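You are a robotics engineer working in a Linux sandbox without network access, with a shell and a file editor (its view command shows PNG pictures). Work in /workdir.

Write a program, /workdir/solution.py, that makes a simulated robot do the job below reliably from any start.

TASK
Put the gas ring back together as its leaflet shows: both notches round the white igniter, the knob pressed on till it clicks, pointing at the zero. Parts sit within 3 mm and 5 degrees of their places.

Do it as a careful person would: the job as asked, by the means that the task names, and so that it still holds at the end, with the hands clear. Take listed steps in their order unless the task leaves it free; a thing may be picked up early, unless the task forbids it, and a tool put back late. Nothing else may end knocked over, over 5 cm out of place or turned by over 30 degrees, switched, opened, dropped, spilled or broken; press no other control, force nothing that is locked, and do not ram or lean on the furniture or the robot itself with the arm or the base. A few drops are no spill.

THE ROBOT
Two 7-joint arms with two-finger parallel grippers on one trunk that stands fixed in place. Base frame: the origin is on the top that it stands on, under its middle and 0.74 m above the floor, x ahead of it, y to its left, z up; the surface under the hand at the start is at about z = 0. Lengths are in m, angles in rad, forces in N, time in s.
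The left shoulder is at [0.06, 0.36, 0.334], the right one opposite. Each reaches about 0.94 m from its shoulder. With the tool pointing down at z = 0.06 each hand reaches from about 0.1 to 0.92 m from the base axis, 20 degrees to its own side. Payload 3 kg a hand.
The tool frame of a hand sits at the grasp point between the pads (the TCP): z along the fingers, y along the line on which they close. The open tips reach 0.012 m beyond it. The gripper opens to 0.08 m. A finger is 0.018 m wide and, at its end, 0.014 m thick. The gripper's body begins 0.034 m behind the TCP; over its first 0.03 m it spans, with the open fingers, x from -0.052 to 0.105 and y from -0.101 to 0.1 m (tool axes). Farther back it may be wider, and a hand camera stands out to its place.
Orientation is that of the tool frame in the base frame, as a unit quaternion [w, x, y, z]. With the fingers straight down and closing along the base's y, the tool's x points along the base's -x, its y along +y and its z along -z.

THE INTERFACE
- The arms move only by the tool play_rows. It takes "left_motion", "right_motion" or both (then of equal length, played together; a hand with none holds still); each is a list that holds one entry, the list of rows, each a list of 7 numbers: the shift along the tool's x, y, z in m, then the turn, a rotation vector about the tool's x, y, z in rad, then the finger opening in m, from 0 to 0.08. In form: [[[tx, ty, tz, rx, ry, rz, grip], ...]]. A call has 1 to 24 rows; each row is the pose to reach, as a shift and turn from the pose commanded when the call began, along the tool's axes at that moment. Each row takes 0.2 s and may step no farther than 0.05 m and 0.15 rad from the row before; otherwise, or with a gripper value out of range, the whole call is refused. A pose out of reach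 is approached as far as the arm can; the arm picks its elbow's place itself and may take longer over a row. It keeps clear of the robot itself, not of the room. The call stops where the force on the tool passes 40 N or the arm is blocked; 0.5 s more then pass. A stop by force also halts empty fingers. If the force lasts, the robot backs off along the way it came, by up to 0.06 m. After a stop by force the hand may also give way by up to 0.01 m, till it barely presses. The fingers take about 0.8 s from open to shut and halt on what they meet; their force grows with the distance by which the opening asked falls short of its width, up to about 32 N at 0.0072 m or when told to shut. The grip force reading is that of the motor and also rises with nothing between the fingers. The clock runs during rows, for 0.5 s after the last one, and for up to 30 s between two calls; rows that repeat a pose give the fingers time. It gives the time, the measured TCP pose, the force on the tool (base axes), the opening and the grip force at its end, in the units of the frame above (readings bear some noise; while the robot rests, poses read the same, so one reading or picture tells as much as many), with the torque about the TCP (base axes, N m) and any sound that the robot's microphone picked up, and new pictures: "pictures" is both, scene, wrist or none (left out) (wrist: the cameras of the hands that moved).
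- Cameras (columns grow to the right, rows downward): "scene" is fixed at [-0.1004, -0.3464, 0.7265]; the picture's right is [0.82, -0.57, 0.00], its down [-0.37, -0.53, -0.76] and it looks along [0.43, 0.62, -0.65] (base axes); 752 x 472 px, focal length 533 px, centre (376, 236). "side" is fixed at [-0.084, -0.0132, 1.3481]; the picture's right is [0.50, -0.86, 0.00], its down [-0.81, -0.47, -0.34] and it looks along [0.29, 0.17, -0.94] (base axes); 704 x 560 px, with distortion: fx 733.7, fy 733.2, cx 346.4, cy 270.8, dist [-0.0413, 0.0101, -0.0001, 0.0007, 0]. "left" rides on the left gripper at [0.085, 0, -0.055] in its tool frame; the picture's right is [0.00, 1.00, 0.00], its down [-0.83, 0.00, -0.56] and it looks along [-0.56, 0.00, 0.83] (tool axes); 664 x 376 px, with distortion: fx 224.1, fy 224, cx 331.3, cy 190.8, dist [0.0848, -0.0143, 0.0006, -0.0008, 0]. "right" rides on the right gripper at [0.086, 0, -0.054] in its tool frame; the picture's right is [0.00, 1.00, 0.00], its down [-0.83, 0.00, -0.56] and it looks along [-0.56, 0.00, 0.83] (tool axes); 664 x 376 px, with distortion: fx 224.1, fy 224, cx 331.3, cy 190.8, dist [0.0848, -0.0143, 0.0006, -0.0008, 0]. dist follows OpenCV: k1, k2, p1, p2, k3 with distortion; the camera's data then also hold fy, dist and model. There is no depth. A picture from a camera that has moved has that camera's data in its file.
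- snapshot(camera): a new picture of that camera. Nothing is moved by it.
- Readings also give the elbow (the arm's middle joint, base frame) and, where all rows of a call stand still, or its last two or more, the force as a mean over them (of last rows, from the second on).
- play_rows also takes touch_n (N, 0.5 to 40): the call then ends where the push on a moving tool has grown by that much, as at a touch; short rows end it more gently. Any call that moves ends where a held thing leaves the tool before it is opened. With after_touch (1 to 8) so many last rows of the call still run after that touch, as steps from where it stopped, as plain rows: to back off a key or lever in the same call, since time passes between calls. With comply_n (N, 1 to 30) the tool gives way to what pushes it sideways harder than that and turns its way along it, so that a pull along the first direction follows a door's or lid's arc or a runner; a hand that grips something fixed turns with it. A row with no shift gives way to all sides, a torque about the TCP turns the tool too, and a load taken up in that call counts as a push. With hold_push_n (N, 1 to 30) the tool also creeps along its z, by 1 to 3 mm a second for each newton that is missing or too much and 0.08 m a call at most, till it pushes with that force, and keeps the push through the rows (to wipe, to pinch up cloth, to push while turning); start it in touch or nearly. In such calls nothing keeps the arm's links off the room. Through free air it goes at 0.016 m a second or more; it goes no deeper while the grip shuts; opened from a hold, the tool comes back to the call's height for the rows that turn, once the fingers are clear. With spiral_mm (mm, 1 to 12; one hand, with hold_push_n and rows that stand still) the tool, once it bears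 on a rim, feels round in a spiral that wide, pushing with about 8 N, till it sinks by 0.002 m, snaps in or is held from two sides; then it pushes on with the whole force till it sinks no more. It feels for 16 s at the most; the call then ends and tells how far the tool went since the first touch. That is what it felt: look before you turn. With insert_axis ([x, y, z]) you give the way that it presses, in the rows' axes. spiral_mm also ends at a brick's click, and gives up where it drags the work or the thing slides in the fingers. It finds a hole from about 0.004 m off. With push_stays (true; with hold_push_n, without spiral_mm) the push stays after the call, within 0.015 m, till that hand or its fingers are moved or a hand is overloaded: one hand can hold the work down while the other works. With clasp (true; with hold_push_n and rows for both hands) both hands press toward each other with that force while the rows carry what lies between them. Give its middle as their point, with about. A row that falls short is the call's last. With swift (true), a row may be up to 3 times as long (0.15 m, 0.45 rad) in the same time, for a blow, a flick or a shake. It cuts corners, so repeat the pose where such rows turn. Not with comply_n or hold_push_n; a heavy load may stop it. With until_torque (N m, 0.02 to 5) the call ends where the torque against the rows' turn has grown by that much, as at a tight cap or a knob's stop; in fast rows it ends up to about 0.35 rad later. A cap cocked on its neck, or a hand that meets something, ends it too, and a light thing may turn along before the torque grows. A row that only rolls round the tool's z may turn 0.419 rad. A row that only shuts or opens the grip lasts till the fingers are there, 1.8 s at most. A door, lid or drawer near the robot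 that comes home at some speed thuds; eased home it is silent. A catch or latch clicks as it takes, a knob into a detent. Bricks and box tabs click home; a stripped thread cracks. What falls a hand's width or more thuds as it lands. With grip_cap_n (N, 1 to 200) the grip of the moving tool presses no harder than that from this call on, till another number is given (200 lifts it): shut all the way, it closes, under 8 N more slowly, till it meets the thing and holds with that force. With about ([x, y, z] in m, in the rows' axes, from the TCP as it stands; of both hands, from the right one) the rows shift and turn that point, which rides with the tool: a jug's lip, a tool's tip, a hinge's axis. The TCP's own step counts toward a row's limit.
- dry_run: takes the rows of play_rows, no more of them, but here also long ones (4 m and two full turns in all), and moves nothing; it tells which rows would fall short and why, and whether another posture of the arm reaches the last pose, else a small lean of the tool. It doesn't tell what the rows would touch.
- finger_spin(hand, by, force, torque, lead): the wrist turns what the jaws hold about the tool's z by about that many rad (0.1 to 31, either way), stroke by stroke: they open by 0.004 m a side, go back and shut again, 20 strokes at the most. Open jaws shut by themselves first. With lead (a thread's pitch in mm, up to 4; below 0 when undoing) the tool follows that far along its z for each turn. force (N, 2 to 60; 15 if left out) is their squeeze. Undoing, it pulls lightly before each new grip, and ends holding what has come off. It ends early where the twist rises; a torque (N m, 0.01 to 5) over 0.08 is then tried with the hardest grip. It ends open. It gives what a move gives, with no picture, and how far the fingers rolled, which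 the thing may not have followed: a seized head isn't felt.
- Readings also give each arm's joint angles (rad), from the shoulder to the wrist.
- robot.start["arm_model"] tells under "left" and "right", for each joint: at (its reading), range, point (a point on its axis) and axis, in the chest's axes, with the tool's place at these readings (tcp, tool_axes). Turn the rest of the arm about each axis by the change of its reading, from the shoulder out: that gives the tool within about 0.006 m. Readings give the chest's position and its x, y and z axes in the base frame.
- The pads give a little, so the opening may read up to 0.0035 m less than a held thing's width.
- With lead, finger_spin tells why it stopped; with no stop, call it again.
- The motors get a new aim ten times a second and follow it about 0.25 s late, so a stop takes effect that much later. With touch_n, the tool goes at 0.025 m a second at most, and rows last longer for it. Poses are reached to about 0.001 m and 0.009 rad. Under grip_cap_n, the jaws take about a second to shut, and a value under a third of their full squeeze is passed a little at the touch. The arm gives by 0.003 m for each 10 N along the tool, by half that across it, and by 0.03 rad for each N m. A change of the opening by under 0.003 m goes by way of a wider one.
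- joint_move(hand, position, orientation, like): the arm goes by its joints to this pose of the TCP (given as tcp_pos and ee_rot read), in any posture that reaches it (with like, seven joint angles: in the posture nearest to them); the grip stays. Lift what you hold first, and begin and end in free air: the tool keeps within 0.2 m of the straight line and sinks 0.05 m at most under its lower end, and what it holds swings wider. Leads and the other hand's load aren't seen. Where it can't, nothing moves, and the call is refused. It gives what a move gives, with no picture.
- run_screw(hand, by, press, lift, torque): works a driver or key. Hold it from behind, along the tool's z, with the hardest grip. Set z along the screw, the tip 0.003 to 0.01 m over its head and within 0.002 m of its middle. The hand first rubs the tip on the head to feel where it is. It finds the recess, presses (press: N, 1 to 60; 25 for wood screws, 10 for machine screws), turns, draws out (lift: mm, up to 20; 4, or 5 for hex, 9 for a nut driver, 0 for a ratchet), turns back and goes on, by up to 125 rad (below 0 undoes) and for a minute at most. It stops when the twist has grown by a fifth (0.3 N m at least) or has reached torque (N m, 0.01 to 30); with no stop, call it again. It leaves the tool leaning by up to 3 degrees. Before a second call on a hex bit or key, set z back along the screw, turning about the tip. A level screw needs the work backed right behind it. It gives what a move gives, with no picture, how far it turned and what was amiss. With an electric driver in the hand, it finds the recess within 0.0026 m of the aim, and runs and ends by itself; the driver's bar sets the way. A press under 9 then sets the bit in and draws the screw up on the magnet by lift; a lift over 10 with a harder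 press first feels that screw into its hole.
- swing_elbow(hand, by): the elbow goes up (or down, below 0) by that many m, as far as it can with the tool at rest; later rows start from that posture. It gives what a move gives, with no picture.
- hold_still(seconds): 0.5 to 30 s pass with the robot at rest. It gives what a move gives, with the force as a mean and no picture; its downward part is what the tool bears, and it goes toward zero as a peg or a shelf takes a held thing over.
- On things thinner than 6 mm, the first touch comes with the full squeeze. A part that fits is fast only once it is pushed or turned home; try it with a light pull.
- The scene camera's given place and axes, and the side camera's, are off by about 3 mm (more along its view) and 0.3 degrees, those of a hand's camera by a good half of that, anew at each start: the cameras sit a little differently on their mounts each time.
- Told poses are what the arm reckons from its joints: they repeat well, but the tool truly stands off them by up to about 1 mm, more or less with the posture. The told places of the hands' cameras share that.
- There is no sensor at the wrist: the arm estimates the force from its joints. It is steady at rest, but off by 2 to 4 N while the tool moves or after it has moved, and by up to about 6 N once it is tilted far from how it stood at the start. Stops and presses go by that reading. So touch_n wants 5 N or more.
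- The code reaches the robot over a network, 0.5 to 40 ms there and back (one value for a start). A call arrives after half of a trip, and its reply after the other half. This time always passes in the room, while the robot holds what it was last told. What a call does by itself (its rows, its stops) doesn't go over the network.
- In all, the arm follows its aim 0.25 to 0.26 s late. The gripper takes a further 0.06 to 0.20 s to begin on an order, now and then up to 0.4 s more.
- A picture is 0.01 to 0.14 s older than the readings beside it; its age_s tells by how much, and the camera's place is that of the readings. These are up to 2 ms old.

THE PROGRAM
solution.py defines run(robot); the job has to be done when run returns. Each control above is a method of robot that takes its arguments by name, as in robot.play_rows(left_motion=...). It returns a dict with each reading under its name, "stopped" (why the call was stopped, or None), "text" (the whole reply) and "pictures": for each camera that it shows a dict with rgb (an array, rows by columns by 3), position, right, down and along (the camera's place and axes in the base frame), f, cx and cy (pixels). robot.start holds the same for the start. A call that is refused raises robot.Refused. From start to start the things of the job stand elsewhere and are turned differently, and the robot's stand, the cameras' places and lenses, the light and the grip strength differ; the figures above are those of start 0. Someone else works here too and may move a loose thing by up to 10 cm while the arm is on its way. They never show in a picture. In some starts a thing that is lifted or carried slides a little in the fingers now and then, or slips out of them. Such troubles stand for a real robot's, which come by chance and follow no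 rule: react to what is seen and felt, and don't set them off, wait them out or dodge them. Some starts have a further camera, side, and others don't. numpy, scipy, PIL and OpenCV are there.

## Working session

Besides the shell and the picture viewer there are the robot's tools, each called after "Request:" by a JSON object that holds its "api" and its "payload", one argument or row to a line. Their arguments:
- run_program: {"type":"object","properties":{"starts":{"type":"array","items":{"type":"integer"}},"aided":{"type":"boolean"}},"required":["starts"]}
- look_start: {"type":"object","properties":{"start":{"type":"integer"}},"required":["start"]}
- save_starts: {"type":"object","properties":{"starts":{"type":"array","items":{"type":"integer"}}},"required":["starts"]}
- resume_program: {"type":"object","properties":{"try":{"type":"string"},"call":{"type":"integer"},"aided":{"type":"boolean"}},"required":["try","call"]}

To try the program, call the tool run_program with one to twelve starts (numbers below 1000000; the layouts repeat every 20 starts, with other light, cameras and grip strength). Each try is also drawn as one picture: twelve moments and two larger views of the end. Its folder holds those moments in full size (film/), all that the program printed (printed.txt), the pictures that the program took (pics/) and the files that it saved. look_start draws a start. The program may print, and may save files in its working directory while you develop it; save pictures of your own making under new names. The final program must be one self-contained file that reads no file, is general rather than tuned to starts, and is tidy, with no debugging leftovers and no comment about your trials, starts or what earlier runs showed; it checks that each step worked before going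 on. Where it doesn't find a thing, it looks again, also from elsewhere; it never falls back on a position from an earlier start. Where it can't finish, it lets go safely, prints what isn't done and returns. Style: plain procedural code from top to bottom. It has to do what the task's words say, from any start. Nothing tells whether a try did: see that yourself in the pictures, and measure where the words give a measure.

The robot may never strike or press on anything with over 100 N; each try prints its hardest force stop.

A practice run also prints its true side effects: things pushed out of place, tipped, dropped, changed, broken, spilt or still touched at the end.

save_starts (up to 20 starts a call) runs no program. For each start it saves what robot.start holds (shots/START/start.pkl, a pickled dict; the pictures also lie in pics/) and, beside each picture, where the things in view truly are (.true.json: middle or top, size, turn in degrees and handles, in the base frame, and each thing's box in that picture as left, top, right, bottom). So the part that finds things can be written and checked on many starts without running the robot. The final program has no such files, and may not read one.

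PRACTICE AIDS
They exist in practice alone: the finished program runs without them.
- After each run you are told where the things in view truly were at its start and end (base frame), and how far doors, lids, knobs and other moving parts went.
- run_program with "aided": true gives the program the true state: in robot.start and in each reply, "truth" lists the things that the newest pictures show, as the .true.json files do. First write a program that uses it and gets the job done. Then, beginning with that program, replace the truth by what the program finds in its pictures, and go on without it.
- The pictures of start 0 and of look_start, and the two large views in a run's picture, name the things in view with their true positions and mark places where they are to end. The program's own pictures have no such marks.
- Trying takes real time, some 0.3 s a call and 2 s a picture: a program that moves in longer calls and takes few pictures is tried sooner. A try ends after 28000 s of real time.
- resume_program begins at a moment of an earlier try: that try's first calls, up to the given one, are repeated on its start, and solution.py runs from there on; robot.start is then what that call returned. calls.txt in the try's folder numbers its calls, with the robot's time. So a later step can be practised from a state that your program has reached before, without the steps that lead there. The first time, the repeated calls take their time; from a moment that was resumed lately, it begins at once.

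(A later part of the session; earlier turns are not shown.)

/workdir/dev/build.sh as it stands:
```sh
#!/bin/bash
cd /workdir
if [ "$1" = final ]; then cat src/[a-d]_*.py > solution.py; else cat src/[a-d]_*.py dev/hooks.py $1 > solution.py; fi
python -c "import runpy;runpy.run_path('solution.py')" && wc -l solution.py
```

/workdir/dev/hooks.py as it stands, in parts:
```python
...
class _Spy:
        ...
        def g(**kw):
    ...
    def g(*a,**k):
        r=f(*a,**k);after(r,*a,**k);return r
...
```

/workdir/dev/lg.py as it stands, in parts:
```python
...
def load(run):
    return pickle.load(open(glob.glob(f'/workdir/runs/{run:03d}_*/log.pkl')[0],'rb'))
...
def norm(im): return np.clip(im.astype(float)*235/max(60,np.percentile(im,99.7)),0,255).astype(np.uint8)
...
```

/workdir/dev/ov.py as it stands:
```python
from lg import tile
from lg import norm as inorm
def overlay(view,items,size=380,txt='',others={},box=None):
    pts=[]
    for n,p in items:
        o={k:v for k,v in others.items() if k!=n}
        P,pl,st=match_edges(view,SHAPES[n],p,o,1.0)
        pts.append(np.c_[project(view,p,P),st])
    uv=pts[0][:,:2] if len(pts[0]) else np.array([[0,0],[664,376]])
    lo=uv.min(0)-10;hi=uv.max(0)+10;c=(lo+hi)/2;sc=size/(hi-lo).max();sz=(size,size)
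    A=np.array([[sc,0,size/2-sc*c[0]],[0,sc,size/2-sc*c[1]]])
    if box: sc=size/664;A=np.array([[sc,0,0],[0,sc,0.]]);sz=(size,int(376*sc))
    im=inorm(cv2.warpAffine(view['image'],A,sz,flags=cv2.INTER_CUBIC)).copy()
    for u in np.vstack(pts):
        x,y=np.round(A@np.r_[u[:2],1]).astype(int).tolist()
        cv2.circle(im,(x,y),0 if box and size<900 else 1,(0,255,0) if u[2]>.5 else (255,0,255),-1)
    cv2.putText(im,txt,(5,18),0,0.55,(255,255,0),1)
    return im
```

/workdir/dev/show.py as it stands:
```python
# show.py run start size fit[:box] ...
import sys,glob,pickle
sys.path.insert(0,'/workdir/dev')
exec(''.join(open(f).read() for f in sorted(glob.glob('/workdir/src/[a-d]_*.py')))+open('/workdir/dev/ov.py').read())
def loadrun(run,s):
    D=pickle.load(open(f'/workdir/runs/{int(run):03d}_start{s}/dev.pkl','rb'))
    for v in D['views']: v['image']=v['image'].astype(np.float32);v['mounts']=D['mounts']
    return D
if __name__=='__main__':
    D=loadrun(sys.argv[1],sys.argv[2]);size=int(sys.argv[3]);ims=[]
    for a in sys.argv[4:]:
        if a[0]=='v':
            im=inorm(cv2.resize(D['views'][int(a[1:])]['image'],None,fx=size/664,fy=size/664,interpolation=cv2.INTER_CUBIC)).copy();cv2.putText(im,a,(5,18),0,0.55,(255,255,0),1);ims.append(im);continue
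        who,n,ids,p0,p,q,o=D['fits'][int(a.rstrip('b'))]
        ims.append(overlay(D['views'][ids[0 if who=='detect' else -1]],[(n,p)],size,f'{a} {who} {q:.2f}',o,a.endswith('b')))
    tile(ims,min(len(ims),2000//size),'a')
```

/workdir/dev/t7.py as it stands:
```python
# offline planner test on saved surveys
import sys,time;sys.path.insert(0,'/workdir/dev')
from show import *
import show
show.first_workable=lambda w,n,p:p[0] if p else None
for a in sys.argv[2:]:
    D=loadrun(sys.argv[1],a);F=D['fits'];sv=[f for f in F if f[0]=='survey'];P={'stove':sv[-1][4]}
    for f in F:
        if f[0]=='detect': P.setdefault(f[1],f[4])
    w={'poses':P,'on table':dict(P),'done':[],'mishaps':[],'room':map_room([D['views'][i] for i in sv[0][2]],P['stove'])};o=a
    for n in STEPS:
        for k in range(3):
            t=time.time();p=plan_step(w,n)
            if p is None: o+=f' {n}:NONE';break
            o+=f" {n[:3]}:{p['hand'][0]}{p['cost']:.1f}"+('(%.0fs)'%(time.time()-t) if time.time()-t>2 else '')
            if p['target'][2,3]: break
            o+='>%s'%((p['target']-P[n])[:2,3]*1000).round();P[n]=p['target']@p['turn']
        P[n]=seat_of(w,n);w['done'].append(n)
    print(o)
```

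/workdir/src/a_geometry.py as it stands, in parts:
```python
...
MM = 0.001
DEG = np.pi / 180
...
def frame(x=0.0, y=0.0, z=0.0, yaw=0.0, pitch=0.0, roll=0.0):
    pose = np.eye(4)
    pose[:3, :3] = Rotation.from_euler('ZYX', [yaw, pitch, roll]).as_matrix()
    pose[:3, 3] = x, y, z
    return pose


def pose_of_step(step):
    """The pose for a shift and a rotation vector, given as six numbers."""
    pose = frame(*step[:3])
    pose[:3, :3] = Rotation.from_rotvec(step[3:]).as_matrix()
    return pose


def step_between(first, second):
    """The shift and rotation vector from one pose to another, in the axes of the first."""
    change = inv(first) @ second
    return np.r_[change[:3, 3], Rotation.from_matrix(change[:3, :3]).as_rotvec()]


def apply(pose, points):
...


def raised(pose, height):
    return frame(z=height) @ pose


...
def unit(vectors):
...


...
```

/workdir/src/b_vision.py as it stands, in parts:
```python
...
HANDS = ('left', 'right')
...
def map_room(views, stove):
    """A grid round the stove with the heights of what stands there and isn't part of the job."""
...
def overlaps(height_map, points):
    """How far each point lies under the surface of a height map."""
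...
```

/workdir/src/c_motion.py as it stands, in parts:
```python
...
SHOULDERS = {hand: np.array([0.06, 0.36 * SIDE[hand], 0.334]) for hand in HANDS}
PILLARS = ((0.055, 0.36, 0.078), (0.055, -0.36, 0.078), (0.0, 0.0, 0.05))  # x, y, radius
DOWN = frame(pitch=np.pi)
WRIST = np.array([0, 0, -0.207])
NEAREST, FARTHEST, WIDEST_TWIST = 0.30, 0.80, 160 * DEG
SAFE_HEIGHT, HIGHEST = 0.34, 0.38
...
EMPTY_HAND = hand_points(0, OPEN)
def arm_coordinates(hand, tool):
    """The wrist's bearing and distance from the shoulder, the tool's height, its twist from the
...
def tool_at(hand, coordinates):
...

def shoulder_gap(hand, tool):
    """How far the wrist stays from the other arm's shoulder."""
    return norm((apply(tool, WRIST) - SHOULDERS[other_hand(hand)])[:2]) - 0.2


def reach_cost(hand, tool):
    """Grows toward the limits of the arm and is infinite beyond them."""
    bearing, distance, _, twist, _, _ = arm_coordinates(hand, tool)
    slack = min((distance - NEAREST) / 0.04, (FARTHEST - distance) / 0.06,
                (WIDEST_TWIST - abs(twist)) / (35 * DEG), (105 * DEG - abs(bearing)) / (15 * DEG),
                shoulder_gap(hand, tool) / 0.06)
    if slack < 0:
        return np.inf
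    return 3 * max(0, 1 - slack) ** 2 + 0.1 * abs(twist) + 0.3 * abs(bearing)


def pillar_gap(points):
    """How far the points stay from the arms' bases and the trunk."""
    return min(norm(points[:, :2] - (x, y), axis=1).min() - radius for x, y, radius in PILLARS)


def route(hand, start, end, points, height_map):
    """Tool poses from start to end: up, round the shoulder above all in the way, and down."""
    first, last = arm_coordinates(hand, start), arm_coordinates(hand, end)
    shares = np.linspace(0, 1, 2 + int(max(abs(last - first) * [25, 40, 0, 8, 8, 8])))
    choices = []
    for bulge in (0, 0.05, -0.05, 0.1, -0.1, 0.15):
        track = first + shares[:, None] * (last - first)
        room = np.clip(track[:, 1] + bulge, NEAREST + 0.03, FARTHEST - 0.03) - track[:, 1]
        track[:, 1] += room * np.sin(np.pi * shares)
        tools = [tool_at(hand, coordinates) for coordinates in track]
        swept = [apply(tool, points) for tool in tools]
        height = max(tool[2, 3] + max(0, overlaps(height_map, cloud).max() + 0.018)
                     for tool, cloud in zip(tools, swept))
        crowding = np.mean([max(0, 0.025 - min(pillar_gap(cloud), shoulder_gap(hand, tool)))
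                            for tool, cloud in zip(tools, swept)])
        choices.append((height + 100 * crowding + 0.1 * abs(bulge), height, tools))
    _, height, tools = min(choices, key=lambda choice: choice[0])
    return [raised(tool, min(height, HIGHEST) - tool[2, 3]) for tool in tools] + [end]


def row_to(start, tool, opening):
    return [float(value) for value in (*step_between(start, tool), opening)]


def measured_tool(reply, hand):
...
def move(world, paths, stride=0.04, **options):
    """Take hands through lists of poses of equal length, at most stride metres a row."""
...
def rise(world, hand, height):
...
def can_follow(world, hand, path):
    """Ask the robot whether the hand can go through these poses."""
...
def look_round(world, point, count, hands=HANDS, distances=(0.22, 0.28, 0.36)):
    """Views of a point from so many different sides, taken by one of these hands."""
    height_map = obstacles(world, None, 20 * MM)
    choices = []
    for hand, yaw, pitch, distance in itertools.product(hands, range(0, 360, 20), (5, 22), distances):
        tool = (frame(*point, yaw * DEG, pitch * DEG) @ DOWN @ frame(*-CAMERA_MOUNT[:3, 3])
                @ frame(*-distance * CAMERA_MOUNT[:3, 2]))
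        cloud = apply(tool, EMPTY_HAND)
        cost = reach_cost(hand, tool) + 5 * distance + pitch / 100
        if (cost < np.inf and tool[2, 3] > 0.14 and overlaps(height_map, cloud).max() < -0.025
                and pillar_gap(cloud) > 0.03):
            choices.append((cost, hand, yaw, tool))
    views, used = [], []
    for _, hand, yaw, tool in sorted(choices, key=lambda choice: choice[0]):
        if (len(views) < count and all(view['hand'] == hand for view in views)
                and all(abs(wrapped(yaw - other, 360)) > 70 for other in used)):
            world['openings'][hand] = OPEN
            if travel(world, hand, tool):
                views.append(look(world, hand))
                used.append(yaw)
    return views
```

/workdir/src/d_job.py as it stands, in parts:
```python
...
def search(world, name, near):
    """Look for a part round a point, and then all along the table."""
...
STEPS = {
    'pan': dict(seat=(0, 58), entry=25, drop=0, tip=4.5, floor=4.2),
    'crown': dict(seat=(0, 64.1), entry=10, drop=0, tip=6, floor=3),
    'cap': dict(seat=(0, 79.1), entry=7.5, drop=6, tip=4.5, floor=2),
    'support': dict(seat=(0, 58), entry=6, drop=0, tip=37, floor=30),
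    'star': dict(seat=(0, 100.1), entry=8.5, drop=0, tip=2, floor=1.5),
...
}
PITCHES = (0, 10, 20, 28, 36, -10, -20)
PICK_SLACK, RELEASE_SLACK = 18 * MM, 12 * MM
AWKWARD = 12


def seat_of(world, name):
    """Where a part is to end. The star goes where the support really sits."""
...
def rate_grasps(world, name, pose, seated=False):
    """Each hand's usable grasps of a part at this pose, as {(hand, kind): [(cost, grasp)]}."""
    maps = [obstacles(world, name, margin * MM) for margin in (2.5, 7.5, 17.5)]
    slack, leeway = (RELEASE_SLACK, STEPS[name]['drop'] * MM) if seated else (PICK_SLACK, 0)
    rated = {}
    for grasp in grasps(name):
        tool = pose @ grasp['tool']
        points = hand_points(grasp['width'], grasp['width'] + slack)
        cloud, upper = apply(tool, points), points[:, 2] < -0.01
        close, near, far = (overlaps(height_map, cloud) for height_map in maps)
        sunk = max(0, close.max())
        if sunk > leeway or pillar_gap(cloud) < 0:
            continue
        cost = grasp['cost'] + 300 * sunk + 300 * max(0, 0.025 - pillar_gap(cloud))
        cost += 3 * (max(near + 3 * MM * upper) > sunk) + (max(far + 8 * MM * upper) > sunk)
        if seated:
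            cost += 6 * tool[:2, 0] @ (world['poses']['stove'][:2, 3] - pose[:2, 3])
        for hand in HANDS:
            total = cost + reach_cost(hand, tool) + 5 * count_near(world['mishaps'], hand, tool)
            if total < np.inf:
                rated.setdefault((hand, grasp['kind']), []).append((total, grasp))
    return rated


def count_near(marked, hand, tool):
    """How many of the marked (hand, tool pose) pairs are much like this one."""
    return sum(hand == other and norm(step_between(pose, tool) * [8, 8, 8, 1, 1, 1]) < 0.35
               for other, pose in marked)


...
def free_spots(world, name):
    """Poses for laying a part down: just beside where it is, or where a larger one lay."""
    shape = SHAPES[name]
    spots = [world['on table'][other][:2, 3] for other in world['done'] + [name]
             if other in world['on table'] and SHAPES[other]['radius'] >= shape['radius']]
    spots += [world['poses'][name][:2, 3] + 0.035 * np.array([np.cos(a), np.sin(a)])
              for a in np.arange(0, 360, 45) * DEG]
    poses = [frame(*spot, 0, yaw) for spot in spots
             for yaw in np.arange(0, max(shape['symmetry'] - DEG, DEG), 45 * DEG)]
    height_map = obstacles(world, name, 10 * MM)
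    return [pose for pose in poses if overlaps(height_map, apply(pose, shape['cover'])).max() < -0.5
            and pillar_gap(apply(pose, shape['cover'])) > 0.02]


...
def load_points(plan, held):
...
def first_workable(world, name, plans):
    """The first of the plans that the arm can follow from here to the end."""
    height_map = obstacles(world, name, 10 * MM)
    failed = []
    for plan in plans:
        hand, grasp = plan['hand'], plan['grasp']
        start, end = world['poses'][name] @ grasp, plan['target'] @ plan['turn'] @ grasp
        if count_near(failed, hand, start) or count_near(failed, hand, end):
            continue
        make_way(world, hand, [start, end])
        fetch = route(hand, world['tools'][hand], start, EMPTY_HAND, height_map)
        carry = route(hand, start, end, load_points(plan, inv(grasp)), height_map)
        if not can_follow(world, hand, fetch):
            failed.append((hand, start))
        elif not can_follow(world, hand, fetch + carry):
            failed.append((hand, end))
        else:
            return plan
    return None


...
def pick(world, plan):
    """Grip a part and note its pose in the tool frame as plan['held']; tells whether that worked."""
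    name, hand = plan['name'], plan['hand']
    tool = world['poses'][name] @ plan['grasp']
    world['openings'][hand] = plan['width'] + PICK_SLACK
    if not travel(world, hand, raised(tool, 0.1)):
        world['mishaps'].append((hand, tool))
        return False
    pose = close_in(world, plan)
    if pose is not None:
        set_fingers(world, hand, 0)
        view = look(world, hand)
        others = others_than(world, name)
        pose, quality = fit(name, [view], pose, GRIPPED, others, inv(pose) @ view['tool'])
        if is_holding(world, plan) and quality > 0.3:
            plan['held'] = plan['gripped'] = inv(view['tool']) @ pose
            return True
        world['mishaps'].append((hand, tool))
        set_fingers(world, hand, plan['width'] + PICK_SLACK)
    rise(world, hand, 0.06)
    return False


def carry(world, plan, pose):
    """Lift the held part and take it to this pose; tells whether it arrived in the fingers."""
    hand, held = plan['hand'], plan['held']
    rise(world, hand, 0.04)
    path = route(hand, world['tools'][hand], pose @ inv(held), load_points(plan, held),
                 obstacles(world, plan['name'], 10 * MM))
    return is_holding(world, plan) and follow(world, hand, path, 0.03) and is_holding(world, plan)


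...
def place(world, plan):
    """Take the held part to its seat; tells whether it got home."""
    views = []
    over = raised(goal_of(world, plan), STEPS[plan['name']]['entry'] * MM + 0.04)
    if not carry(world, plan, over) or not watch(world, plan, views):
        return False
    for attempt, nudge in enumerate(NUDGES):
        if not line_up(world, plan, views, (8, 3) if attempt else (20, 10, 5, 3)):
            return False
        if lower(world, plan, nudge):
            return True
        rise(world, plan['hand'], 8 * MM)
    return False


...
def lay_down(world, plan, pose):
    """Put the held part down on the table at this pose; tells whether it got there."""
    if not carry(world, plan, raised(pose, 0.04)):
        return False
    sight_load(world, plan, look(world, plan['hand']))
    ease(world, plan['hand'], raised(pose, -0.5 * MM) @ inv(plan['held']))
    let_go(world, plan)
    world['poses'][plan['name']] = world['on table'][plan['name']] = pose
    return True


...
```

```bash
cd /workdir && cat dev/e4.py | head -40; ls runs/005_start14 runs/004_start14; cut -c1-260 runs/005_start14/*.txt | grep -v "^[0-9]* [0-9.]* s" | head -40; python - <<'E'
import pickle
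s=pickle.load(open('/workdir/shots/11/start.pkl','rb'))
print(s['arm_model']['left'])
E
```

```text
def both(robot, goals, **kw):
    n = 1
    for h, b in goals.items():
        a = S['cmd'][h]; b = np.array(b)
        n = max(n, int(np.ceil(max(np.linalg.norm((b - a)[:3]) / 0.045, np.linalg.norm((b - a)[3:]) / 0.13))))
    args = {}
    for h, b in goals.items():
        c = S['cmd'][h]; b = np.array(b); R0 = down(*c[3:])
        way = [c + (b - c) * (i + 1) / n for i in range(n)] + [b]
        args[h + '_motion'] = [[list(map(float, np.r_[R0.T @ (w[:3] - c[:3]), Rot.from_matrix(R0.T @ down(*w[3:])).as_rotvec(), 0.08])) for w in way]]
        S['cmd'][h] = b
    r = robot.play_rows(**args, **kw)
    S['last'] = r
    if r['stopped'] or 'reach' in r['text']: print(r['text'][-400:])
    return r
def keep(r, tag):
    for h in ('left', 'right'):
        S['log'].append((tag, h, {k: v for k, v in r.items() if k != 'pictures'}, {'pictures': {h: r['pictures'][h]}}))
def run(robot):
    init(robot)
    both(robot, {h: [*S['cmd'][h][:2], 0.36, 0, 0] for h in ('left', 'right')})
    r = both(robot, {'left': [0.40, 0.32, 0.36, 0, d(30)], 'right': [0.40, -0.16, 0.36, 0, d(30)]}, pictures='wrist')
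    keep(r, 'first')
    tr = {t['name']: t for t in r['truth']}
    y = tr['gas ring']['centre'][1]
    for x, z, p, ks in ((0.48, 0.33, 15, (0, 1, 2)), (0.32, 0.31, 34, (2, 1, 0))):
        for k in ks:
            keep(both(robot, {'left': [x, y + 0.08 + 0.12 * k, z, 0, d(p)], 'right': [x, min(y - 0.16, 0.22) - 0.24 + 0.12 * k, z, 0, d(p)]}, pictures='wrist'), 'survey')
    print(tr['gas ring'])
    dump()
runs/004_start14:
calls.txt
film
film.png
log.pkl
pics
printed.txt
solution.py

runs/005_start14:
calls.txt
film
film.png
log.pkl
pics
printed.txt
solution.py
{'stopped': None, 'text': "left hand would fall short: row 1, 2 (row 1: the arm would meet the robot's body; short by 0.067 m and 0.0 rad; no clear posture reaches the last pose from here)", 'left hand would fall short': "row 1, 2 (row 1: the arm would meet th
{'stopped': None, 'text': 'every row is in reach', 'every row is in reach': '', 'truth': [{'name': 'drip pan', 'centre': [0.206, -0.244, 0.007], 'size': [0.124, 0.124, 0.013], 'yaw': 27.0, 'tilt': 0, 'foot_top_z': [0.0, 0.013]}, {'name': 'burner crown', 'centr
grip 0 0.0353 27.4 [0.6, 1.6, -0.1] None 18.6
[-1.2, 0.5, 0.9] [-0.14, -0.11, 0.0] [{'name': 'gas knob', 'centre': [0.469, -0.312, 0.195], 'size': [0.036, 0.036, 0.022], 'yaw': -115.0, 'tilt': 0, 'foot_top_z': [0.184, 0.206]}]
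gas knob side err [-0.2  0.1 -0.9] [-0.1  0.4 -0.8] [ 0.08 -0.19 -0.18]
grip 0.06 0.0602 0.2 [-1.3, 0.9, -0.4] None 49.6
grip 0 0.0454 27.6 [-1.9, 0.7, 2.2] None 62.6
[-1.5, 1.7, -1.5] [-0.2, -0.26, 0.02] [{'name': 'coffee pot star', 'centre': [0.399, -0.181, 0.192], 'size': [0.104, 0.104, 0.012], 'yaw': 123.0, 'tilt': 0, 'foot_top_z': [0.186, 0.198]}]
coffee pot star side err [-0.1  0.1 -0.8] [-0.1  0.4 -0.8] [ 0.08 -0.19 -0.18]
grip 0.07 0.0703 0.1 [-0.6, -1.8, -1.1] None 89.3
STOP None ['right hand out of reach, approached as far as the arm can: row 4 (row 4: joint 2, 4 at its end (1 is at the shoulder); short by 0.007 m and 0.017 rad)']
STOP None ['right hand out of reach, approached as far as the arm can: row 1 (row 1: joint 2, 4 at its end (1 is at the shoulder); short by 0.029 m and 0.0 rad)']
STOP None ['right hand out of reach, approached as far as the arm can: row 1 (row 1: joint 2, 4 at its end (1 is at the shoulder); short by 0.008 m and 0.0 rad)']
grip 0 0.0 20.0 [-1.9, 1.8, 0.3] None 96.8
STOP None ['right hand out of reach, approached as far as the arm can: row 1 (row 1: joint 2, 4 at its end (1 is at the shoulder); short by 0.01 m and 0.0 rad)']
[-2.8, 1.0, 0.0] [0.02, -0.36, 0.15] [{'name': 'drip pan', 'centre': [0.206, -0.244, 0.007], 'size': [0.124, 0.124, 0.013], 'yaw': 27.0, 'tilt': 0, 'foot_top_z': [0.0, 0.013]}]
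drip pan side err [ 0.6  0.5 -0.7] [ 0.5  0.5 -0.7] [ 0.08 -0.19 -0.18]
STOP None ['right hand out of reach, approached as far as the arm can: row 2 (row 2: joint 2, 4 at its end (1 is at the shoulder); short by 0.042 m and 0.0 rad)']
STOP None ['right hand out of reach, approached as far as the arm can: row 2 (row 2: joint 2, 4 at its end (1 is at the shoulder); short by 0.011 m and 0.0 rad)']
grip 0.03 0.03 0.0 [-3.0, 1.8, 0.5] None 109.6
STOP None ["right hand out of reach, approached as far as the arm can: row 9 (row 9: the arm would meet the robot's body; short by 0.006 m and 0.052 rad)"]
grip 0 0.0571 27.6 [0.1, 0.0, 1.0] None 127.8
[0.8, -0.3, -0.4] [0.07, 0.15, -0.01] [{'name': 'burner crown', 'centre': [0.444, 0.193, 0.191], 'size': [0.057, 0.057, 0.022], 'yaw': 86.0, 'tilt': 0, 'foot_top_z': [0.18, 0.202]}]
burner crown side err [ 0.8 -1.8  1.2] [ 0.8 -1.9  1.2] [ 0.57  0.55 -0.35]
grip 0.08 0.0799 0.1 [0.0, -0.1, 0.2] None 148.8
grip 0 0.0564 27.6 [-1.6, -0.7, -0.1] None 158.8
[0.0, -0.2, -1.6] [0.1, 0.0, 0.03] [{'name': 'burner cap', 'centre': [0.529, 0.363, 0.189], 'size': [0.058, 0.058, 0.014], 'yaw': 162.0, 'tilt': 0, 'foot_top_z': [0.182, 0.196]}]
burner cap side err [ 0.4 -1.7  1. ] [ 0.4 -1.5  1.1] [ 0.72  0.62 -0.13]
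grip 0.08 0.0794 0.1 [-0.8, 0.1, -0.3] None 182.5
STOP None ['left hand out of reach, approached as far as the arm can: row 10 (row 10: joint 2, 4 at its end (1 is at the shoulder); short by 0.025 m and 0.105 rad)']
STOP None ['left hand out of reach, approached as far as the arm can: row 1 (row 1: joint 2, 4 at its end (1 is at the shoulder); short by 0.039 m and 0.105 rad)']
STOP None ['left hand out of reach, approached as far as the arm can: row 1 (row 1: joint 2, 4 at its end (1 is at the shoulder); short by 0.012 m and 0.017 rad)']
grip 0 0.0 19.9 [-0.3, -0.6, -0.3] None 190.4
STOP None ['left hand out of reach, approached as far as the arm can: row 1 (row 1: joint 2, 4 at its end (1 is at the shoulder); short by 0.026 m and 0.105 rad)']
[-0.8, 0.8, -0.2] [-0.03, 0.07, 0.07] [{'name': 'pan support', 'centre': [0.093, 0.182, 0.025], 'size': [0.163, 0.163, 0.05], 'yaw': 178.0, 'tilt': 0, 'foot_top_z': [0.0, 0.05]}]
pan support side err [ 0.6 -0.   1.7] [ 0.4 -0.   1.2] [ 0.68  0.59 -0.24]
STOP None ['left hand out of reach, approached as far as the arm can: row 6 (row 6: joint 2, 4 at its end (1 is at the shoulder); short by 0.022 m and 0.0 rad)']
STOP None ['left hand out of reach, approached as far as the arm can: row 1 (row 1: joint 2, 4 at its end (1 is at the shoulder); short by 0.042 m and 0.0 rad)']
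STOP None ['left hand out of reach, approached as far as the arm can: row 1 (row 1: joint 2, 4 at its end (1 is at the shoulder); short by 0.008 m and 0.0 rad)']
grip 0.03 0.03 0.1 [-1.7, 1.5, -1.3] None 206.1
{'at': [-0.38746, -0.39636, -0.02251, 2.37696, -0.00873, 1.16117, -0.40422], 'range': [[-2.86234, 2.86234], [-1.72788, 1.72788], [-2.86234, 2.86234], [0.10472, 3.03687], [-2.86234, 2.86234], [-0.57596, 3.12414], [-3.64774, 2.07694]], 'point': [[0.06, 0.36, 0.0], [0.06, 0.36, 0.0], [-0.0529, 0.3139, 0.2915], [0.0168, 0.3444, 0.3234], [0.3705, 0.4966, 0.246], [0.3705, 0.4966, 0.246], [0.4514, 0.5312, 0.139]], 'axis': [[0.0, 0.0, -1.0], [-0.3778, 0.9259, 0.0], [0.3574, 0.1459, -0.9225], [-0.3969, 0.9178, -0.0087], [-0.8432, -0.3609, 0.3985], [-0.3937, 0.9192, -0.0006], [0.0, 0.0006, 1.0]], 'slides': [False, False, False, False, False, False, False], 'tcp': [0.4514, 0.5311, 0.039], 'tool_axes': [[-1.0, -0.0004, 0.0], [-0.0004, 1.0, -0.0006], [0.0, -0.0006, -1.0]]}
```

```bash
cd /workdir && cat > dev/e6.py <<'E'

import re
def run(robot):
    world = {'robot': robot, 'reply': robot.start, 'tools': {hand: measured_tool(robot.start, hand) for hand in HANDS}, 'openings': dict.fromkeys(HANDS, 0.06)}
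    out=open('probe.txt','w')
    def dry(hand,path):
        rows=[[0.0]*7]
        for t in path:
            row=row_to(world['tools'][hand],t,0.06)
            turns=[row[3:6]+l*2*np.pi*unit(np.array(row[3:6])) for l in (0,-1,1)]
            row[3:6]=min(turns,key=lambda t:norm(t-rows[-1][3:6])).tolist();rows.append(row)
        return robot.dry_run(**{hand+'_motion':[rows[1:]]})['text']
    def lead(hand,t,n=3):
        a,b=arm_coordinates(hand,world['tools'][hand]),arm_coordinates(hand,t)
        return [tool_at(hand,a+(b-a)*(k+1)/(n+1)) for k in range(n)]
    def first(txt,ds):
        m=re.search(r'\(row (\d+): ([^;]*)',txt)
        if not m: return 'ok'
        k=int(m.group(1))-4;why=m.group(2)
        return ('%.2f'%ds[k] if k>=0 else 'lead')+('A' if 'other arm' in why else 'B' if 'body' in why else 'S' if 'stretch' in why else 'J'+''.join(re.findall(r'\d',why.split('(')[0])) if 'joint' in why else why)
    def go(hand,c):
        t=tool_at(hand,c);return move(world,{hand:lead(hand,t,8)+[t]})
    go('right',[-11*DEG,.38,.34,0,0,0]);go('left',[0,.45,.34,0,0,0])
    ds=np.arange(.34,.135,-.01)
    for z in (.015,.08,.18):
        for p in (0,20):
            print('own z',z,'p',p,[(y,first(dry('left',lead('left',P[0])+P),ds)) for y in (0,60,-60,-90,-120,180) for P in [[frame(.06+d*np.cos(.5),.36+d*np.sin(.5),z,.5+y*DEG,p*DEG)@DOWN for d in ds]]],file=out)
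    for d,z in ((.25,.015),(.21,.08),(.18,.015),(.14,.015)):
        print('post',d,z,[(y,'another' in dry('left',lead('left',t)+[t])) for y in range(0,360,45) for t in [frame(.06+d,.36,z,y*DEG)@DOWN]],file=out)
    for park_ in ([-11*DEG,.38],[-53*DEG,.5],[-85*DEG,.55]):
        print('park',park_,go('right',park_+[.34,0,0,0]),world['reply']['right_joint angles'],file=out)
        ds=np.arange(.30,.095,-.01)
        for phi in (-28,0,45,75):
            for z in (.015,.12,.3):
                print(' phi',phi,'z',z,[(y,first(dry('left',lead('left',P[0])+P),ds)) for y in (180,90,-90,0) for P in [[frame(.06+d*np.cos(phi*DEG),-.36+d*np.sin(phi*DEG),z,(phi+y)*DEG)@DOWN for d in ds]]],file=out)
    ds=np.arange(.72,.925,.01)
    for z in (.015,.08,.18,.3):
        print('far',z,[(y,p,first(dry('left',lead('left',P[0])+P),ds)) for y,p in ((0,0),(180,20),(180,36),(0,-20),(-90,20)) for P in [[frame(.06+d*np.cos(-.5),.36+d*np.sin(-.5),z,-.5+y*DEG,p*DEG)@DOWN for d in ds]]],file=out)
E
dev/build.sh dev/e6.py
```

```text
1507 solution.py
```

Request:
{"api": "run_program", "payload": {
  "starts": [1],
  "aided": true
}}

```text
start 1: the program ran to its end; ended at 15 s after 237 calls; force stops 0; side effects: none; picture: runs/010_start1/film.png
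truly, at the start (base frame, m): drip pan middle [0.272, -0.242, 0.007], turned 162.0 degrees; burner crown middle [0.365, 0.112, 0.011], turned -5.0 degrees; burner cap middle [0.585, 0.252, 0.007], turned 110.0 degrees; pan support middle [0.215, 0.161, 0.025], turned 92.0 degrees; coffee pot star middle [0.436, -0.215, 0.006], turned 130.0 degrees; knob collar middle [0.199, -0.365, 0.004], turned -8.0 degrees; gas knob middle [0.405, -0.341, 0.011], turned -109.0 degrees; gas ring leaflet middle [0.622, -0.036, 0.133], turned -90.0 degrees; tall peg middle [0.414, -0.487, 0.062], turned 90.0 degrees; short peg middle [0.414, -0.443, 0.041], turned 90.0 degrees; tall peg middle [0.37, -0.443, 0.062], turned 90.0 degrees; short peg middle [0.37, -0.487, 0.041], turned 90.0 degrees; short peg middle [0.326, -0.443, 0.041], turned 90.0 degrees; short peg middle [0.326, -0.487, 0.041], turned 90.0 degrees; tall peg middle [0.282, -0.443, 0.062], turned 90.0 degrees; tall peg middle [0.282, -0.487, 0.062], turned 90.0 degrees
truly, at the end (base frame, m): drip pan middle [0.272, -0.242, 0.007], turned 162.0 degrees; burner crown middle [0.365, 0.112, 0.011], turned -5.0 degrees; burner cap middle [0.585, 0.252, 0.007], turned 110.0 degrees; pan support middle [0.215, 0.161, 0.025], turned 92.0 degrees; coffee pot star middle [0.436, -0.215, 0.006], turned 130.0 degrees; knob collar middle [0.199, -0.365, 0.004], turned -8.0 degrees; gas knob middle [0.405, -0.341, 0.011], turned -109.0 degrees; toy pail middle [0.436, 0.35, 0.017], turned 120.0 degrees; well leaflet middle [0.629, 0.6, 0.133], turned -90.0 degrees; grey stone ring middle [0.346, 0.365, 0.006], turned 90.0 degrees; red stone ring middle [0.251, 0.365, 0.006], turned 123.0 degrees; drip slab middle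 [0.281, -0.7, 0.013], turned -90.0 degrees; cream stone ring middle [0.251, 0.455, 0.006], turned 101.0 degrees
```

```bash
cd /workdir && cat runs/010_start1/probe.txt | tr -d "'" 
```

```text
own z 0.015 p 0 [(0, 0.20J46), (60, 0.18B), (-60, 0.18B), (-90, 0.20J46), (-120, 0.17B), (180, 0.14B)]
own z 0.015 p 20 [(0, 0.17B), (60, 0.16J4), (-60, 0.17J4), (-90, 0.19B), (-120, 0.20B), (180, 0.19B)]
own z 0.08 p 0 [(0, 0.24J4), (60, 0.24J4), (-60, 0.24J4), (-90, 0.24J4), (-120, 0.24J4), (180, 0.28B)]
own z 0.08 p 20 [(0, 0.17J24), (60, 0.20J4), (-60, 0.21B), (-90, 0.23J4), (-120, 0.26B), (180, 0.26B)]
own z 0.18 p 0 [(0, 0.24J24), (60, 0.24J24), (-60, 0.24J24), (-90, 0.24J24), (-120, 0.24J24), (180, 0.26B)]
own z 0.18 p 20 [(0, 0.16J24), (60, 0.19J24), (-60, 0.20B), (-90, 0.25B), (-120, 0.29B), (180, 0.33B)]
post 0.25 0.015 [(0, False), (45, False), (90, False), (135, True), (180, True), (225, False), (270, False), (315, False)]
post 0.21 0.08 [(0, False), (45, True), (90, True), (135, True), (180, True), (225, True), (270, True), (315, True)]
post 0.18 0.015 [(0, False), (45, True), (90, False), (135, True), (180, True), (225, True), (270, False), (315, True)]
post 0.14 0.015 [(0, False), (45, False), (90, False), (135, False), (180, False), (225, False), (270, False), (315, False)]
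park [-0.19198621771937624, 0.38] True [-0.005, -0.539, -0.173, 2.573, -0.098, 1.098, -0.7]
 phi -28 z 0.015 [(180, 0.30S), (90, 0.30S), (-90, 0.30S), (0, 0.30S)]
 phi -28 z 0.12 [(180, 0.30S), (90, 0.30S), (-90, 0.30S), (0, 0.30S)]
 phi -28 z 0.3 [(180, leadS), (90, leadS), (-90, leadS), (0, leadS)]
 phi 0 z 0.015 [(180, 0.15A), (90, 0.19B), (-90, 0.20B), (0, 0.20B)]
 phi 0 z 0.12 [(180, 0.30A), (90, 0.30A), (-90, 0.30A), (0, 0.30A)]
 phi 0 z 0.3 [(180, 0.30A), (90, 0.30A), (-90, 0.30A), (0, 0.30A)]
 phi 45 z 0.015 [(180, 0.15B), (90, 0.20B), (-90, 0.20B), (0, 0.21B)]
 phi 45 z 0.12 [(180, 0.15A), (90, 0.16A), (-90, 0.16A), (0, 0.18A)]
 phi 45 z 0.3 [(180, 0.15A), (90, 0.20A), (-90, 0.20A), (0, 0.20A)]
 phi 75 z 0.015 [(180, 0.15B), (90, 0.20B), (-90, 0.20B), (0, 0.21B)]
 phi 75 z 0.12 [(180, 0.18A), (90, 0.18A), (-90, 0.18A), (0, 0.18A)]
 phi 75 z 0.3 [(180, 0.19A), (90, 0.24A), (-90, 0.24A), (0, 0.25A)]
park [-0.9250245035569946, 0.5] True [-0.342, -0.171, -0.559, 2.211, -0.103, 1.08, -0.712]
 phi -28 z 0.015 [(180, 0.30S), (90, 0.30S), (-90, 0.30S), (0, 0.30S)]
 phi -28 z 0.12 [(180, 0.30S), (90, 0.30S), (-90, 0.30S), (0, 0.30S)]
 phi -28 z 0.3 [(180, leadS), (90, leadS), (-90, leadS), (0, leadS)]
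 phi 0 z 0.015 [(180, 0.15A), (90, 0.19B), (-90, 0.20B), (0, 0.20B)]
 phi 0 z 0.12 [(180, 0.21A), (90, 0.21A), (-90, 0.21A), (0, 0.22A)]
 phi 0 z 0.3 [(180, 0.13A), (90, 0.17A), (-90, 0.17A), (0, 0.18A)]
 phi 45 z 0.015 [(180, 0.15B), (90, 0.20B), (-90, 0.20B), (0, 0.21B)]
 phi 45 z 0.12 [(180, 0.17A), (90, 0.17A), (-90, 0.17A), (0, 0.19A)]
 phi 45 z 0.3 [(180, 0.19A), (90, 0.23A), (-90, 0.23A), (0, 0.24A)]
 phi 75 z 0.015 [(180, 0.15B), (90, 0.20B), (-90, 0.20B), (0, 0.21B)]
 phi 75 z 0.12 [(180, 0.19A), (90, 0.19A), (-90, 0.19A), (0, 0.19A)]
 phi 75 z 0.3 [(180, 0.20A), (90, 0.25A), (-90, 0.25A), (0, 0.25A)]
park [-1.4835298641951802, 0.55] True [-0.62, -0.009, -0.86, 2.054, -0.009, 1.089, -0.777]
 phi -28 z 0.015 [(180, 0.30S), (90, 0.30S), (-90, 0.30S), (0, 0.30S)]
 phi -28 z 0.12 [(180, 0.30S), (90, 0.30S), (-90, 0.30S), (0, 0.30S)]
 phi -28 z 0.3 [(180, leadS), (90, leadS), (-90, leadS), (0, leadS)]
 phi 0 z 0.015 [(180, 0.15A), (90, 0.19B), (-90, 0.20B), (0, 0.21A)]
 phi 0 z 0.12 [(180, 0.23A), (90, 0.23A), (-90, 0.24A), (0, 0.24A)]
 phi 0 z 0.3 [(180, 0.15A), (90, 0.20A), (-90, 0.20A), (0, 0.20A)]
 phi 45 z 0.015 [(180, 0.15A), (90, 0.20B), (-90, 0.20B), (0, 0.21B)]
 phi 45 z 0.12 [(180, 0.19A), (90, 0.19A), (-90, 0.19A), (0, 0.19A)]
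 phi 45 z 0.3 [(180, 0.20A), (90, 0.24A), (-90, 0.25A), (0, 0.25A)]
 phi 75 z 0.015 [(180, 0.15B), (90, 0.20B), (-90, 0.20B), (0, 0.21B)]
 phi 75 z 0.12 [(180, 0.18A), (90, 0.18A), (-90, 0.18A), (0, 0.18A)]
 phi 75 z 0.3 [(180, 0.19A), (90, 0.24A), (-90, 0.24A), (0, 0.25A)]
far 0.015 [(0, 0, 0.81S), (180, 20, 0.86S), (180, 36, 0.89S), (0, -20, 0.86S), (-90, 20, 0.80S)]
far 0.08 [(0, 0, 0.81S), (180, 20, 0.87S), (180, 36, 0.91S), (0, -20, 0.87S), (-90, 20, 0.81S)]
far 0.18 [(0, 0, 0.81S), (180, 20, 0.88S), (180, 36, 0.92S), (0, -20, 0.88S), (-90, 20, 0.81S)]
far 0.3 [(0, 0, 0.79S), (180, 20, 0.87S), (180, 36, 0.92S), (0, -20, 0.87S), (-90, 20, 0.79S)]
```

```bash
cd /workdir && python - <<'E'
import pickle,numpy as np
from scipy.spatial.transform import Rotation as R
m=pickle.load(open('/workdir/shots/11/start.pkl','rb'))['arm_model']['left']
P=np.array(m['point']);A=np.array(m['axis'])
best={}
for q2 in np.arange(-1.728,1.7,.01):
  for q4 in np.arange(3.0368,1.5,-.02):
    p=P[5].copy()
    for j,q in ((3,q4),(1,q2)): p=R.from_rotvec(A[j]*(q-m['at'][j])).apply(p-P[j])+P[j]
    d=p-P[1];r=d[:2]@[.9259,.3778]+.088;z=round((d[2]+.334-.207)/.04)*.04
    best[z]=min(best.get(z,(9,)),(round(r,3),round(q2,2),round(q4,2)))
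print([(round(z,2),*map(float,b)) for z,b in sorted(best.items()) if -.05<z<.42])
E
```

```text
[(-0.04, 0.189, 0.8, 3.04), (0.0, 0.243, 0.48, 3.04), (0.04, 0.272, 0.25, 3.04), (0.08, 0.29, 0.04, 3.04), (0.12, 0.299, -0.17, 3.04), (0.16, 0.294, -0.52, 3.04), (0.2, 0.28, -0.72, 3.04), (0.24, 0.254, -0.95, 3.04), (0.28, 0.212, -1.22, 3.04), (0.32, 0.112, -1.73, 3.04), (0.36, 0.089, -1.73, 2.92), (0.4, 0.06, -1.73, 2.8)]
```

```bash
cd /workdir && python - <<'E'
p='src/c_motion.py';s=open(p).read()
a=s.index("def shoulder_gap(");b=s.index("def row_to(")
s=s[:a]+'''def reach_cost(hand, tool):
    """Grows toward the limits of the arm and is infinite beyond them."""
    bearing, distance, _, twist, _, _ = arm_coordinates(hand, tool)
    cramped = (distance - NEAREST) / 0.085
    slack = min((FARTHEST - distance) / 0.06, (WIDEST_TWIST - abs(twist)) / (35 * DEG),
                (105 * DEG - abs(bearing)) / (15 * DEG))
    if min(cramped, slack) < 0:
        return np.inf
    return (10 * max(0, 1 - cramped) ** 2 + 3 * max(0, 1 - slack) ** 2
            + 0.1 * abs(twist) + 0.3 * abs(bearing))


def pillar_gap(points, hand):
    """How far points stay from the trunk, the arms' bases and the other arm's wider shoulder."""
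    widening = np.interp(points[:, 2], (0.2, 0.27), (0, 0.04))
    gaps = [norm(points[:, :2] - SHOULDERS[arm][:2], axis=1) - BASE_RADIUS - widening * (arm != hand)
            for arm in HANDS]
    return np.min(gaps + [norm(points[:, :2], axis=1) - TRUNK_RADIUS])


def route(hand, start, end, points, height_map):
    """Tool poses from start to end, round the shoulder and above all that is in the way."""
    first, last = arm_coordinates(hand, start), arm_coordinates(hand, end)
    shares = np.linspace(0, 1, 2 + int(max(abs(last - first) * [25, 40, 0, 8, 8, 8])))
    low, high = sorted((first[2], last[2]))
    nearness = (2 * (shares if last[2] == low else 1 - shares)).clip(0, 1)
    choices = []
    for bulge, slope in itertools.product((0, 0.05, -0.05, 0.1, -0.1, 0.15), (0, 1)):
        track = first + shares[:, None] * (last - first)
        room = np.clip(track[:, 1] + bulge, NEAREST + 0.075, FARTHEST - 0.03) - track[:, 1]
        track[:, 1] += room * np.sin(np.pi * shares)
        track[:, 2] = 0
        tools = [tool_at(hand, coordinates) for coordinates in track]
        clear = max(overlaps(height_map, apply(tool, points)).max() for tool in tools) + 0.018
        heights = np.maximum(high - slope * nearness * (high - low), min(clear, HIGHEST))
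        tools = [raised(tool, height) for tool, height in zip(tools, heights)]
        crowding = np.mean([max(0, 0.01 - pillar_gap(apply(tool, points), hand)) for tool in tools])
        choices.append((max(clear, high) + 100 * crowding + 0.1 * (abs(bulge) + slope), tools))
        if clear < high and not crowding:
            break
    return min(choices, key=lambda choice: choice[0])[1] + [end]


'''+s[b:]
s=s.replace("PILLARS = ((0.055, 0.36, 0.078), (0.055, -0.36, 0.078), (0.0, 0.0, 0.05))  # x, y, radius","BASE_RADIUS, TRUNK_RADIUS = 0.095, 0.065")
s=s.replace("= 0.30, 0.80, 160","= 0.255, 0.80, 160").replace("pillar_gap(cloud) > 0.03","pillar_gap(cloud, hand) > 0.02")
open(p,'w').write(s)
p='src/d_job.py';s=open(p).read()
s=s.replace('''        if sunk > leeway or pillar_gap(cloud) < 0:
            continue
        cost = grasp['cost'] + 300 * sunk + 300 * max(0, 0.025 - pillar_gap(cloud))
''','''        if sunk > leeway or cloud[upper, 2].min() < 3 * MM:
            continue
        cost = grasp['cost'] + 300 * sunk
''')
s=s.replace('''            total = cost + reach_cost(hand, tool) + 5 * count_near(world['mishaps'], hand, tool)
            if total < np.inf:
''','''            gap = pillar_gap(cloud, hand)
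            total = cost + reach_cost(hand, tool) + 300 * max(0, 0.01 - gap)
            total += 5 * count_near(world['mishaps'], hand, tool, 0.35)
            if total < np.inf and gap > -0.025:
''')
s=s.replace('''def count_near(marked, hand, tool):
    """How many of the marked (hand, tool pose) pairs are much like this one."""
    return sum(hand == other and norm(step_between(pose, tool) * [8, 8, 8, 1, 1, 1]) < 0.35
''','''def count_near(marked, hand, tool, angle):
    """How many of the marked (hand, tool pose) pairs differ from this one by under that angle."""
    return sum(hand == other and norm(step_between(pose, tool) * [8, 8, 8, 1, 1, 1]) < angle
''')
s=s.replace("count_near(failed, hand, start) or count_near(failed, hand, end):","count_near(failed, hand, start, 0.13) or count_near(failed, hand, end, 0.13):")
s=s.replace('''        fetch = route(hand, world['tools'][hand], start, EMPTY_HAND, height_map)
        carry = route(hand, start, end, load_points(plan, inv(grasp)), height_map)
        if not can_follow(world, hand, fetch):
            failed.append((hand, start))
        elif not can_follow(world, hand, fetch + carry):
            failed.append((hand, end))
        else:
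            return plan
''','''        path = route(hand, world['tools'][hand], raised(start, HOVER), EMPTY_HAND, height_map)
        if not can_follow(world, hand, path + [start]):
            failed.append((hand, start))
            continue
        path += route(hand, raised(start, LIFT), raised(end, LIFT), load_points(plan, inv(grasp)),
                      height_map)
        if can_follow(world, hand, path + [end]):
            return plan
        failed.append((hand, end))
''')
s=s.replace("AWKWARD = 12\n","HOVER, LIFT = 0.1, 0.04\nAWKWARD = 12\n").replace("raised(tool, 0.1))","raised(tool, HOVER))").replace("    rise(world, hand, 0.04)\n    path","    rise(world, hand, LIFT)\n    path").replace("['entry'] * MM + 0.04)","['entry'] * MM + LIFT)").replace("raised(pose, 0.04))","raised(pose, LIFT))")
s=s.replace("pillar_gap(apply(pose, shape['cover'])) > 0.02","pillar_gap(apply(pose, shape['cover']), None) > 0.01")
s=s.replace("PITCHES = (0, 10, 20, 28, 36, -10, -20)","PITCHES = (0, 10, 20, 28, 36, 43, -10, -20)")
open(p,'w').write(s)
E
dev/build.sh; python dev/t7.py 9 0 1 5 11 13 14
```

```text
1475 solution.py
0 pan:l0.8 cro:l4.5 cap:l1.6 sup:l3.0 sta:l3.4 col:r4.8 kno:r4.2
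1 pan:l0.7 cro:r9.3 cap:l4.5 sup:r0.6 sta:r5.5 collar:NONE kno:l5.7
5 pan:l0.3 cro:l7.3 cap:l2.4 sup:l1.5 sta:l2.4 col:r8.2 kno:l11.0(21s)>[164.  11.] kno:r7.5
11 pan:l2.7 cro:l9.1 cap:l1.9 sup:l0.5 sta:l2.0 collar:NONE knob:NONE
13 pan:l0.8 cro:l3.6 cap:l1.1 sup:r0.8 sta:l1.8 col:l4.6 kno:r2.3
14 pan:l1.9 cro:r5.1 cap:l1.1 sup:r1.3 sta:r1.5 col:l2.2 kno:r2.0
```

```bash
cd /workdir && cat > dev/t8.py <<'E'
# t8 run start part : grasp tables
import sys,time;sys.path.insert(0,'/workdir/dev')
from show import *
D=loadrun(sys.argv[1],sys.argv[2]);name=sys.argv[3];F=D['fits'];sv=[f for f in F if f[0]=='survey'];P={'stove':sv[-1][4]}
for f in F:
    if f[0]=='detect': P.setdefault(f[1],f[4])
w={'poses':P,'on table':dict(P),'done':[],'mishaps':[],'room':map_room([D['views'][i] for i in sv[0][2]],P['stove'])}
for n in STEPS:
    if n==name: break
    P[n]=seat_of(w,n)
for tag,pose,seated in (('pick',P[name],False),('seat',seat_of(w,name),True)):
    r=rate_grasps(w,name,pose,seated)
    print(tag,pose[:2,3].round(3),'; '.join('%s p%d: '%(h[0],k[1])+','.join('%d$%.0f'%(np.arctan2(*-(pose@g['tool'])[1::-1,0])/DEG,c) for c,g in sorted(v,key=lambda x:x[0])[:4]) for (h,k),v in sorted(r.items(),key=lambda kv:min(x[0] for x in kv[1]))[:16]))
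E
python dev/t8.py 9 1 collar; python dev/t8.py 9 11 collar; python dev/t8.py 9 11 knob; python dev/t8.py 9 5 knob
```

```text
pick [ 0.198 -0.366] 
seat [ 0.242 -0.041] r p0: 14$1,0$1,29$1,-15$1; l p0: -15$1,0$1,-30$1,14$1; r p-10: 14$2,0$2,29$2,-15$2; l p-10: -15$2,0$2,-30$2,14$2; r p10: 149$3,164$3,-150$3,-165$3; l p10: -150$3,-165$3,149$3,179$3; r p-20: 0$3,-15$3,14$3,-30$7; l p-20: -15$3,0$3,14$3,-30$6; r p20: 164$3,179$3,-165$4,149$6; l p20: -165$3,164$3,179$3,-150$6; l p28: -150$6,164$7,179$7,-165$7; r p28: 164$7,179$8,-165$9,-150$10; l p36: -150$7,-135$8,134$8,-165$12; l p43: -135$8,-150$8,134$11,-165$13; r p36: 134$8,-150$14,-165$15; r p43: 134$10,-165$18
pick [0.501 0.211] l p0: 0$0,179$0,-105$1,14$1; r p0: 179$0,0$0,74$1,59$1; l p10: -105$1,0$1,179$1,-90$2; r p10: 179$1,0$1,164$2,-105$4; l p20: -90$1,-105$1,-120$1,179$1; l p-10: 0$1,14$1,29$1,179$1; r p-10: 74$1,59$1,44$1,29$1; r p20: 179$1,-120$2,164$2,-105$5; l p28: -90$2,-105$2,-120$2,-135$2; r p28: 179$2,-165$2,-150$2,-135$2; l p36: 179$2,-75$3,-90$3,-105$3; l p-20: 0$2,14$2,29$2,44$2; r p36: 179$2,149$3,164$3,-165$3; r p-20: 59$2,44$2,29$2,14$2; l p43: 179$3,-165$3,164$4,149$6; r p43: 179$3,149$4,164$4,-165$4
seat [0.243 0.459] 
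pick [0.518 0.096] l p0: -15$0; r p0: 164$0; l p0: 164$0; r p0: -15$0; l p10: -30$1; l p10: -15$1; r p10: 74$1; l p10: 179$1; r p10: -15$1; r p10: 179$1; r p10: -30$1; l p-10: -105$1; l p0: -30$1; r p20: 89$1; r p20: 74$1; l p0: 0$1
seat [0.243 0.459] 
pick [0.397 0.037] l p-10: -84$1; l p-10: -99$1; l p0: -84$1; l p0: -99$1; l p-10: -114$1; l p0: -114$1; l p-10: -129$1; l p0: -129$1; r p-10: -129$2; r p0: -129$2; r p36: 35$2; l p36: 35$2; l p-20: -84$2; l p-20: -99$2; l p-20: -69$2; l p-20: -114$2
seat [0.244 0.359] r p10: 30$7; r p10: -29$8; r p0: -179$8; r p10: 0$9; r p0: 165$10; r p10: -14$10; r p0: -164$10; r p10: 15$10; r p10: 45$11; r p-10: 135$11; r p-10: -134$12
```

```bash
cd /workdir && cat > dev/ik.py <<'E'
import sys;sys.path.insert(0,'/workdir/dev')
from show import *
from scipy.optimize import least_squares
M=pickle.load(open('/workdir/shots/11/start.pkl','rb'))['arm_model']
def fk(h,q):
    m=M[h];T=frame(z=.334);pts=[]
    for p,a,q0,x in zip(m['point'],m['axis'],m['at'],q):
        pts.append(apply(T,np.array(p)));T=T@frame(*p)@pose_of_step(np.r_[0,0,0,np.array(a)*(x-q0)])@frame(*-np.array(p))
    t=frame(*m['tcp']);t[:3,:3]=np.array(m['tool_axes']).T
    return T@t,pts
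if __name__=='__main__':
  rng=np.random.default_rng(0);np.set_printoptions(suppress=True,precision=2,linewidth=200)
  for h,t in (('left',frame(.243,.459,.075,0)@DOWN),('left',frame(.243,.36,.075,np.pi)@DOWN),('right',frame(.246,-.373,.017,np.pi)@DOWN)):
    lo,hi=np.array(M[h]['range']).T;S=[]
    for k in range(30):
        f=lambda q:np.r_[step_between(t,fk(h,q)[0])*[5,5,5,1,1,1],0.004/(np.minimum(q-lo,hi-q)+.2)]
        r=least_squares(f,rng.uniform(lo,hi),bounds=(lo,hi),max_nfev=40)
        if norm(r.fun[:6])<.01 and all(norm(r.x-s)>.4 for s in S): S.append(r.x);p=fk(h,r.x)[1];print(r.x,'margin %.2f'%np.minimum(r.x-lo,hi-r.x).min(),'elbow',p[3],'wc',p[5])
    print()
E
python dev/ik.py
```

```text
[-1.43  0.22  1.21  2.87  2.3  -0.28 -2.56] margin 0.17 elbow [0.15 0.45 0.64] wc [0.32 0.41 0.28]
[ 0.45  0.23 -1.22  2.87 -2.29 -0.28  1.55] margin 0.16 elbow [0.18 0.39 0.64] wc [0.24 0.55 0.28]

[-1.18  0.21  1.52  2.99  2.15 -0.25  1.31] margin 0.05 elbow [0.16 0.39 0.64] wc [0.27 0.27 0.28]
[ 0.91  0.14 -1.15  2.91 -2.51 -0.22 -0.86] margin 0.13 elbow [0.17 0.35 0.64] wc [0.3  0.43 0.28]
[-0.98  0.15  1.25  2.92  2.44 -0.22  0.96] margin 0.11 elbow [0.17 0.38 0.64] wc [0.29 0.29 0.28]
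[-2.18 -0.15  1.92  2.92 -2.46 -0.22 -0.93] margin 0.12 elbow [0.17 0.34 0.64] wc [0.3  0.43 0.28]

[ 0.32  0.31 -0.07  2.86  2.46  0.04  0.92] margin 0.18 elbow [ 0.23 -0.31  0.61] wc [ 0.3  -0.3   0.22]
[-2.09 -0.35  2.54  2.97  2.12  0.23  1.49] margin 0.07 elbow [ 0.19 -0.23  0.61] wc [ 0.25 -0.29  0.22]
[-0.47  0.31  0.08  2.87 -2.45  0.04 -1.08] margin 0.17 elbow [ 0.22 -0.43  0.61] wc [ 0.29 -0.45  0.22]
[ 1.93 -0.35 -2.52  2.97 -2.11  0.24 -1.64] margin 0.07 elbow [ 0.17 -0.5   0.61] wc [ 0.24 -0.46  0.22]
```

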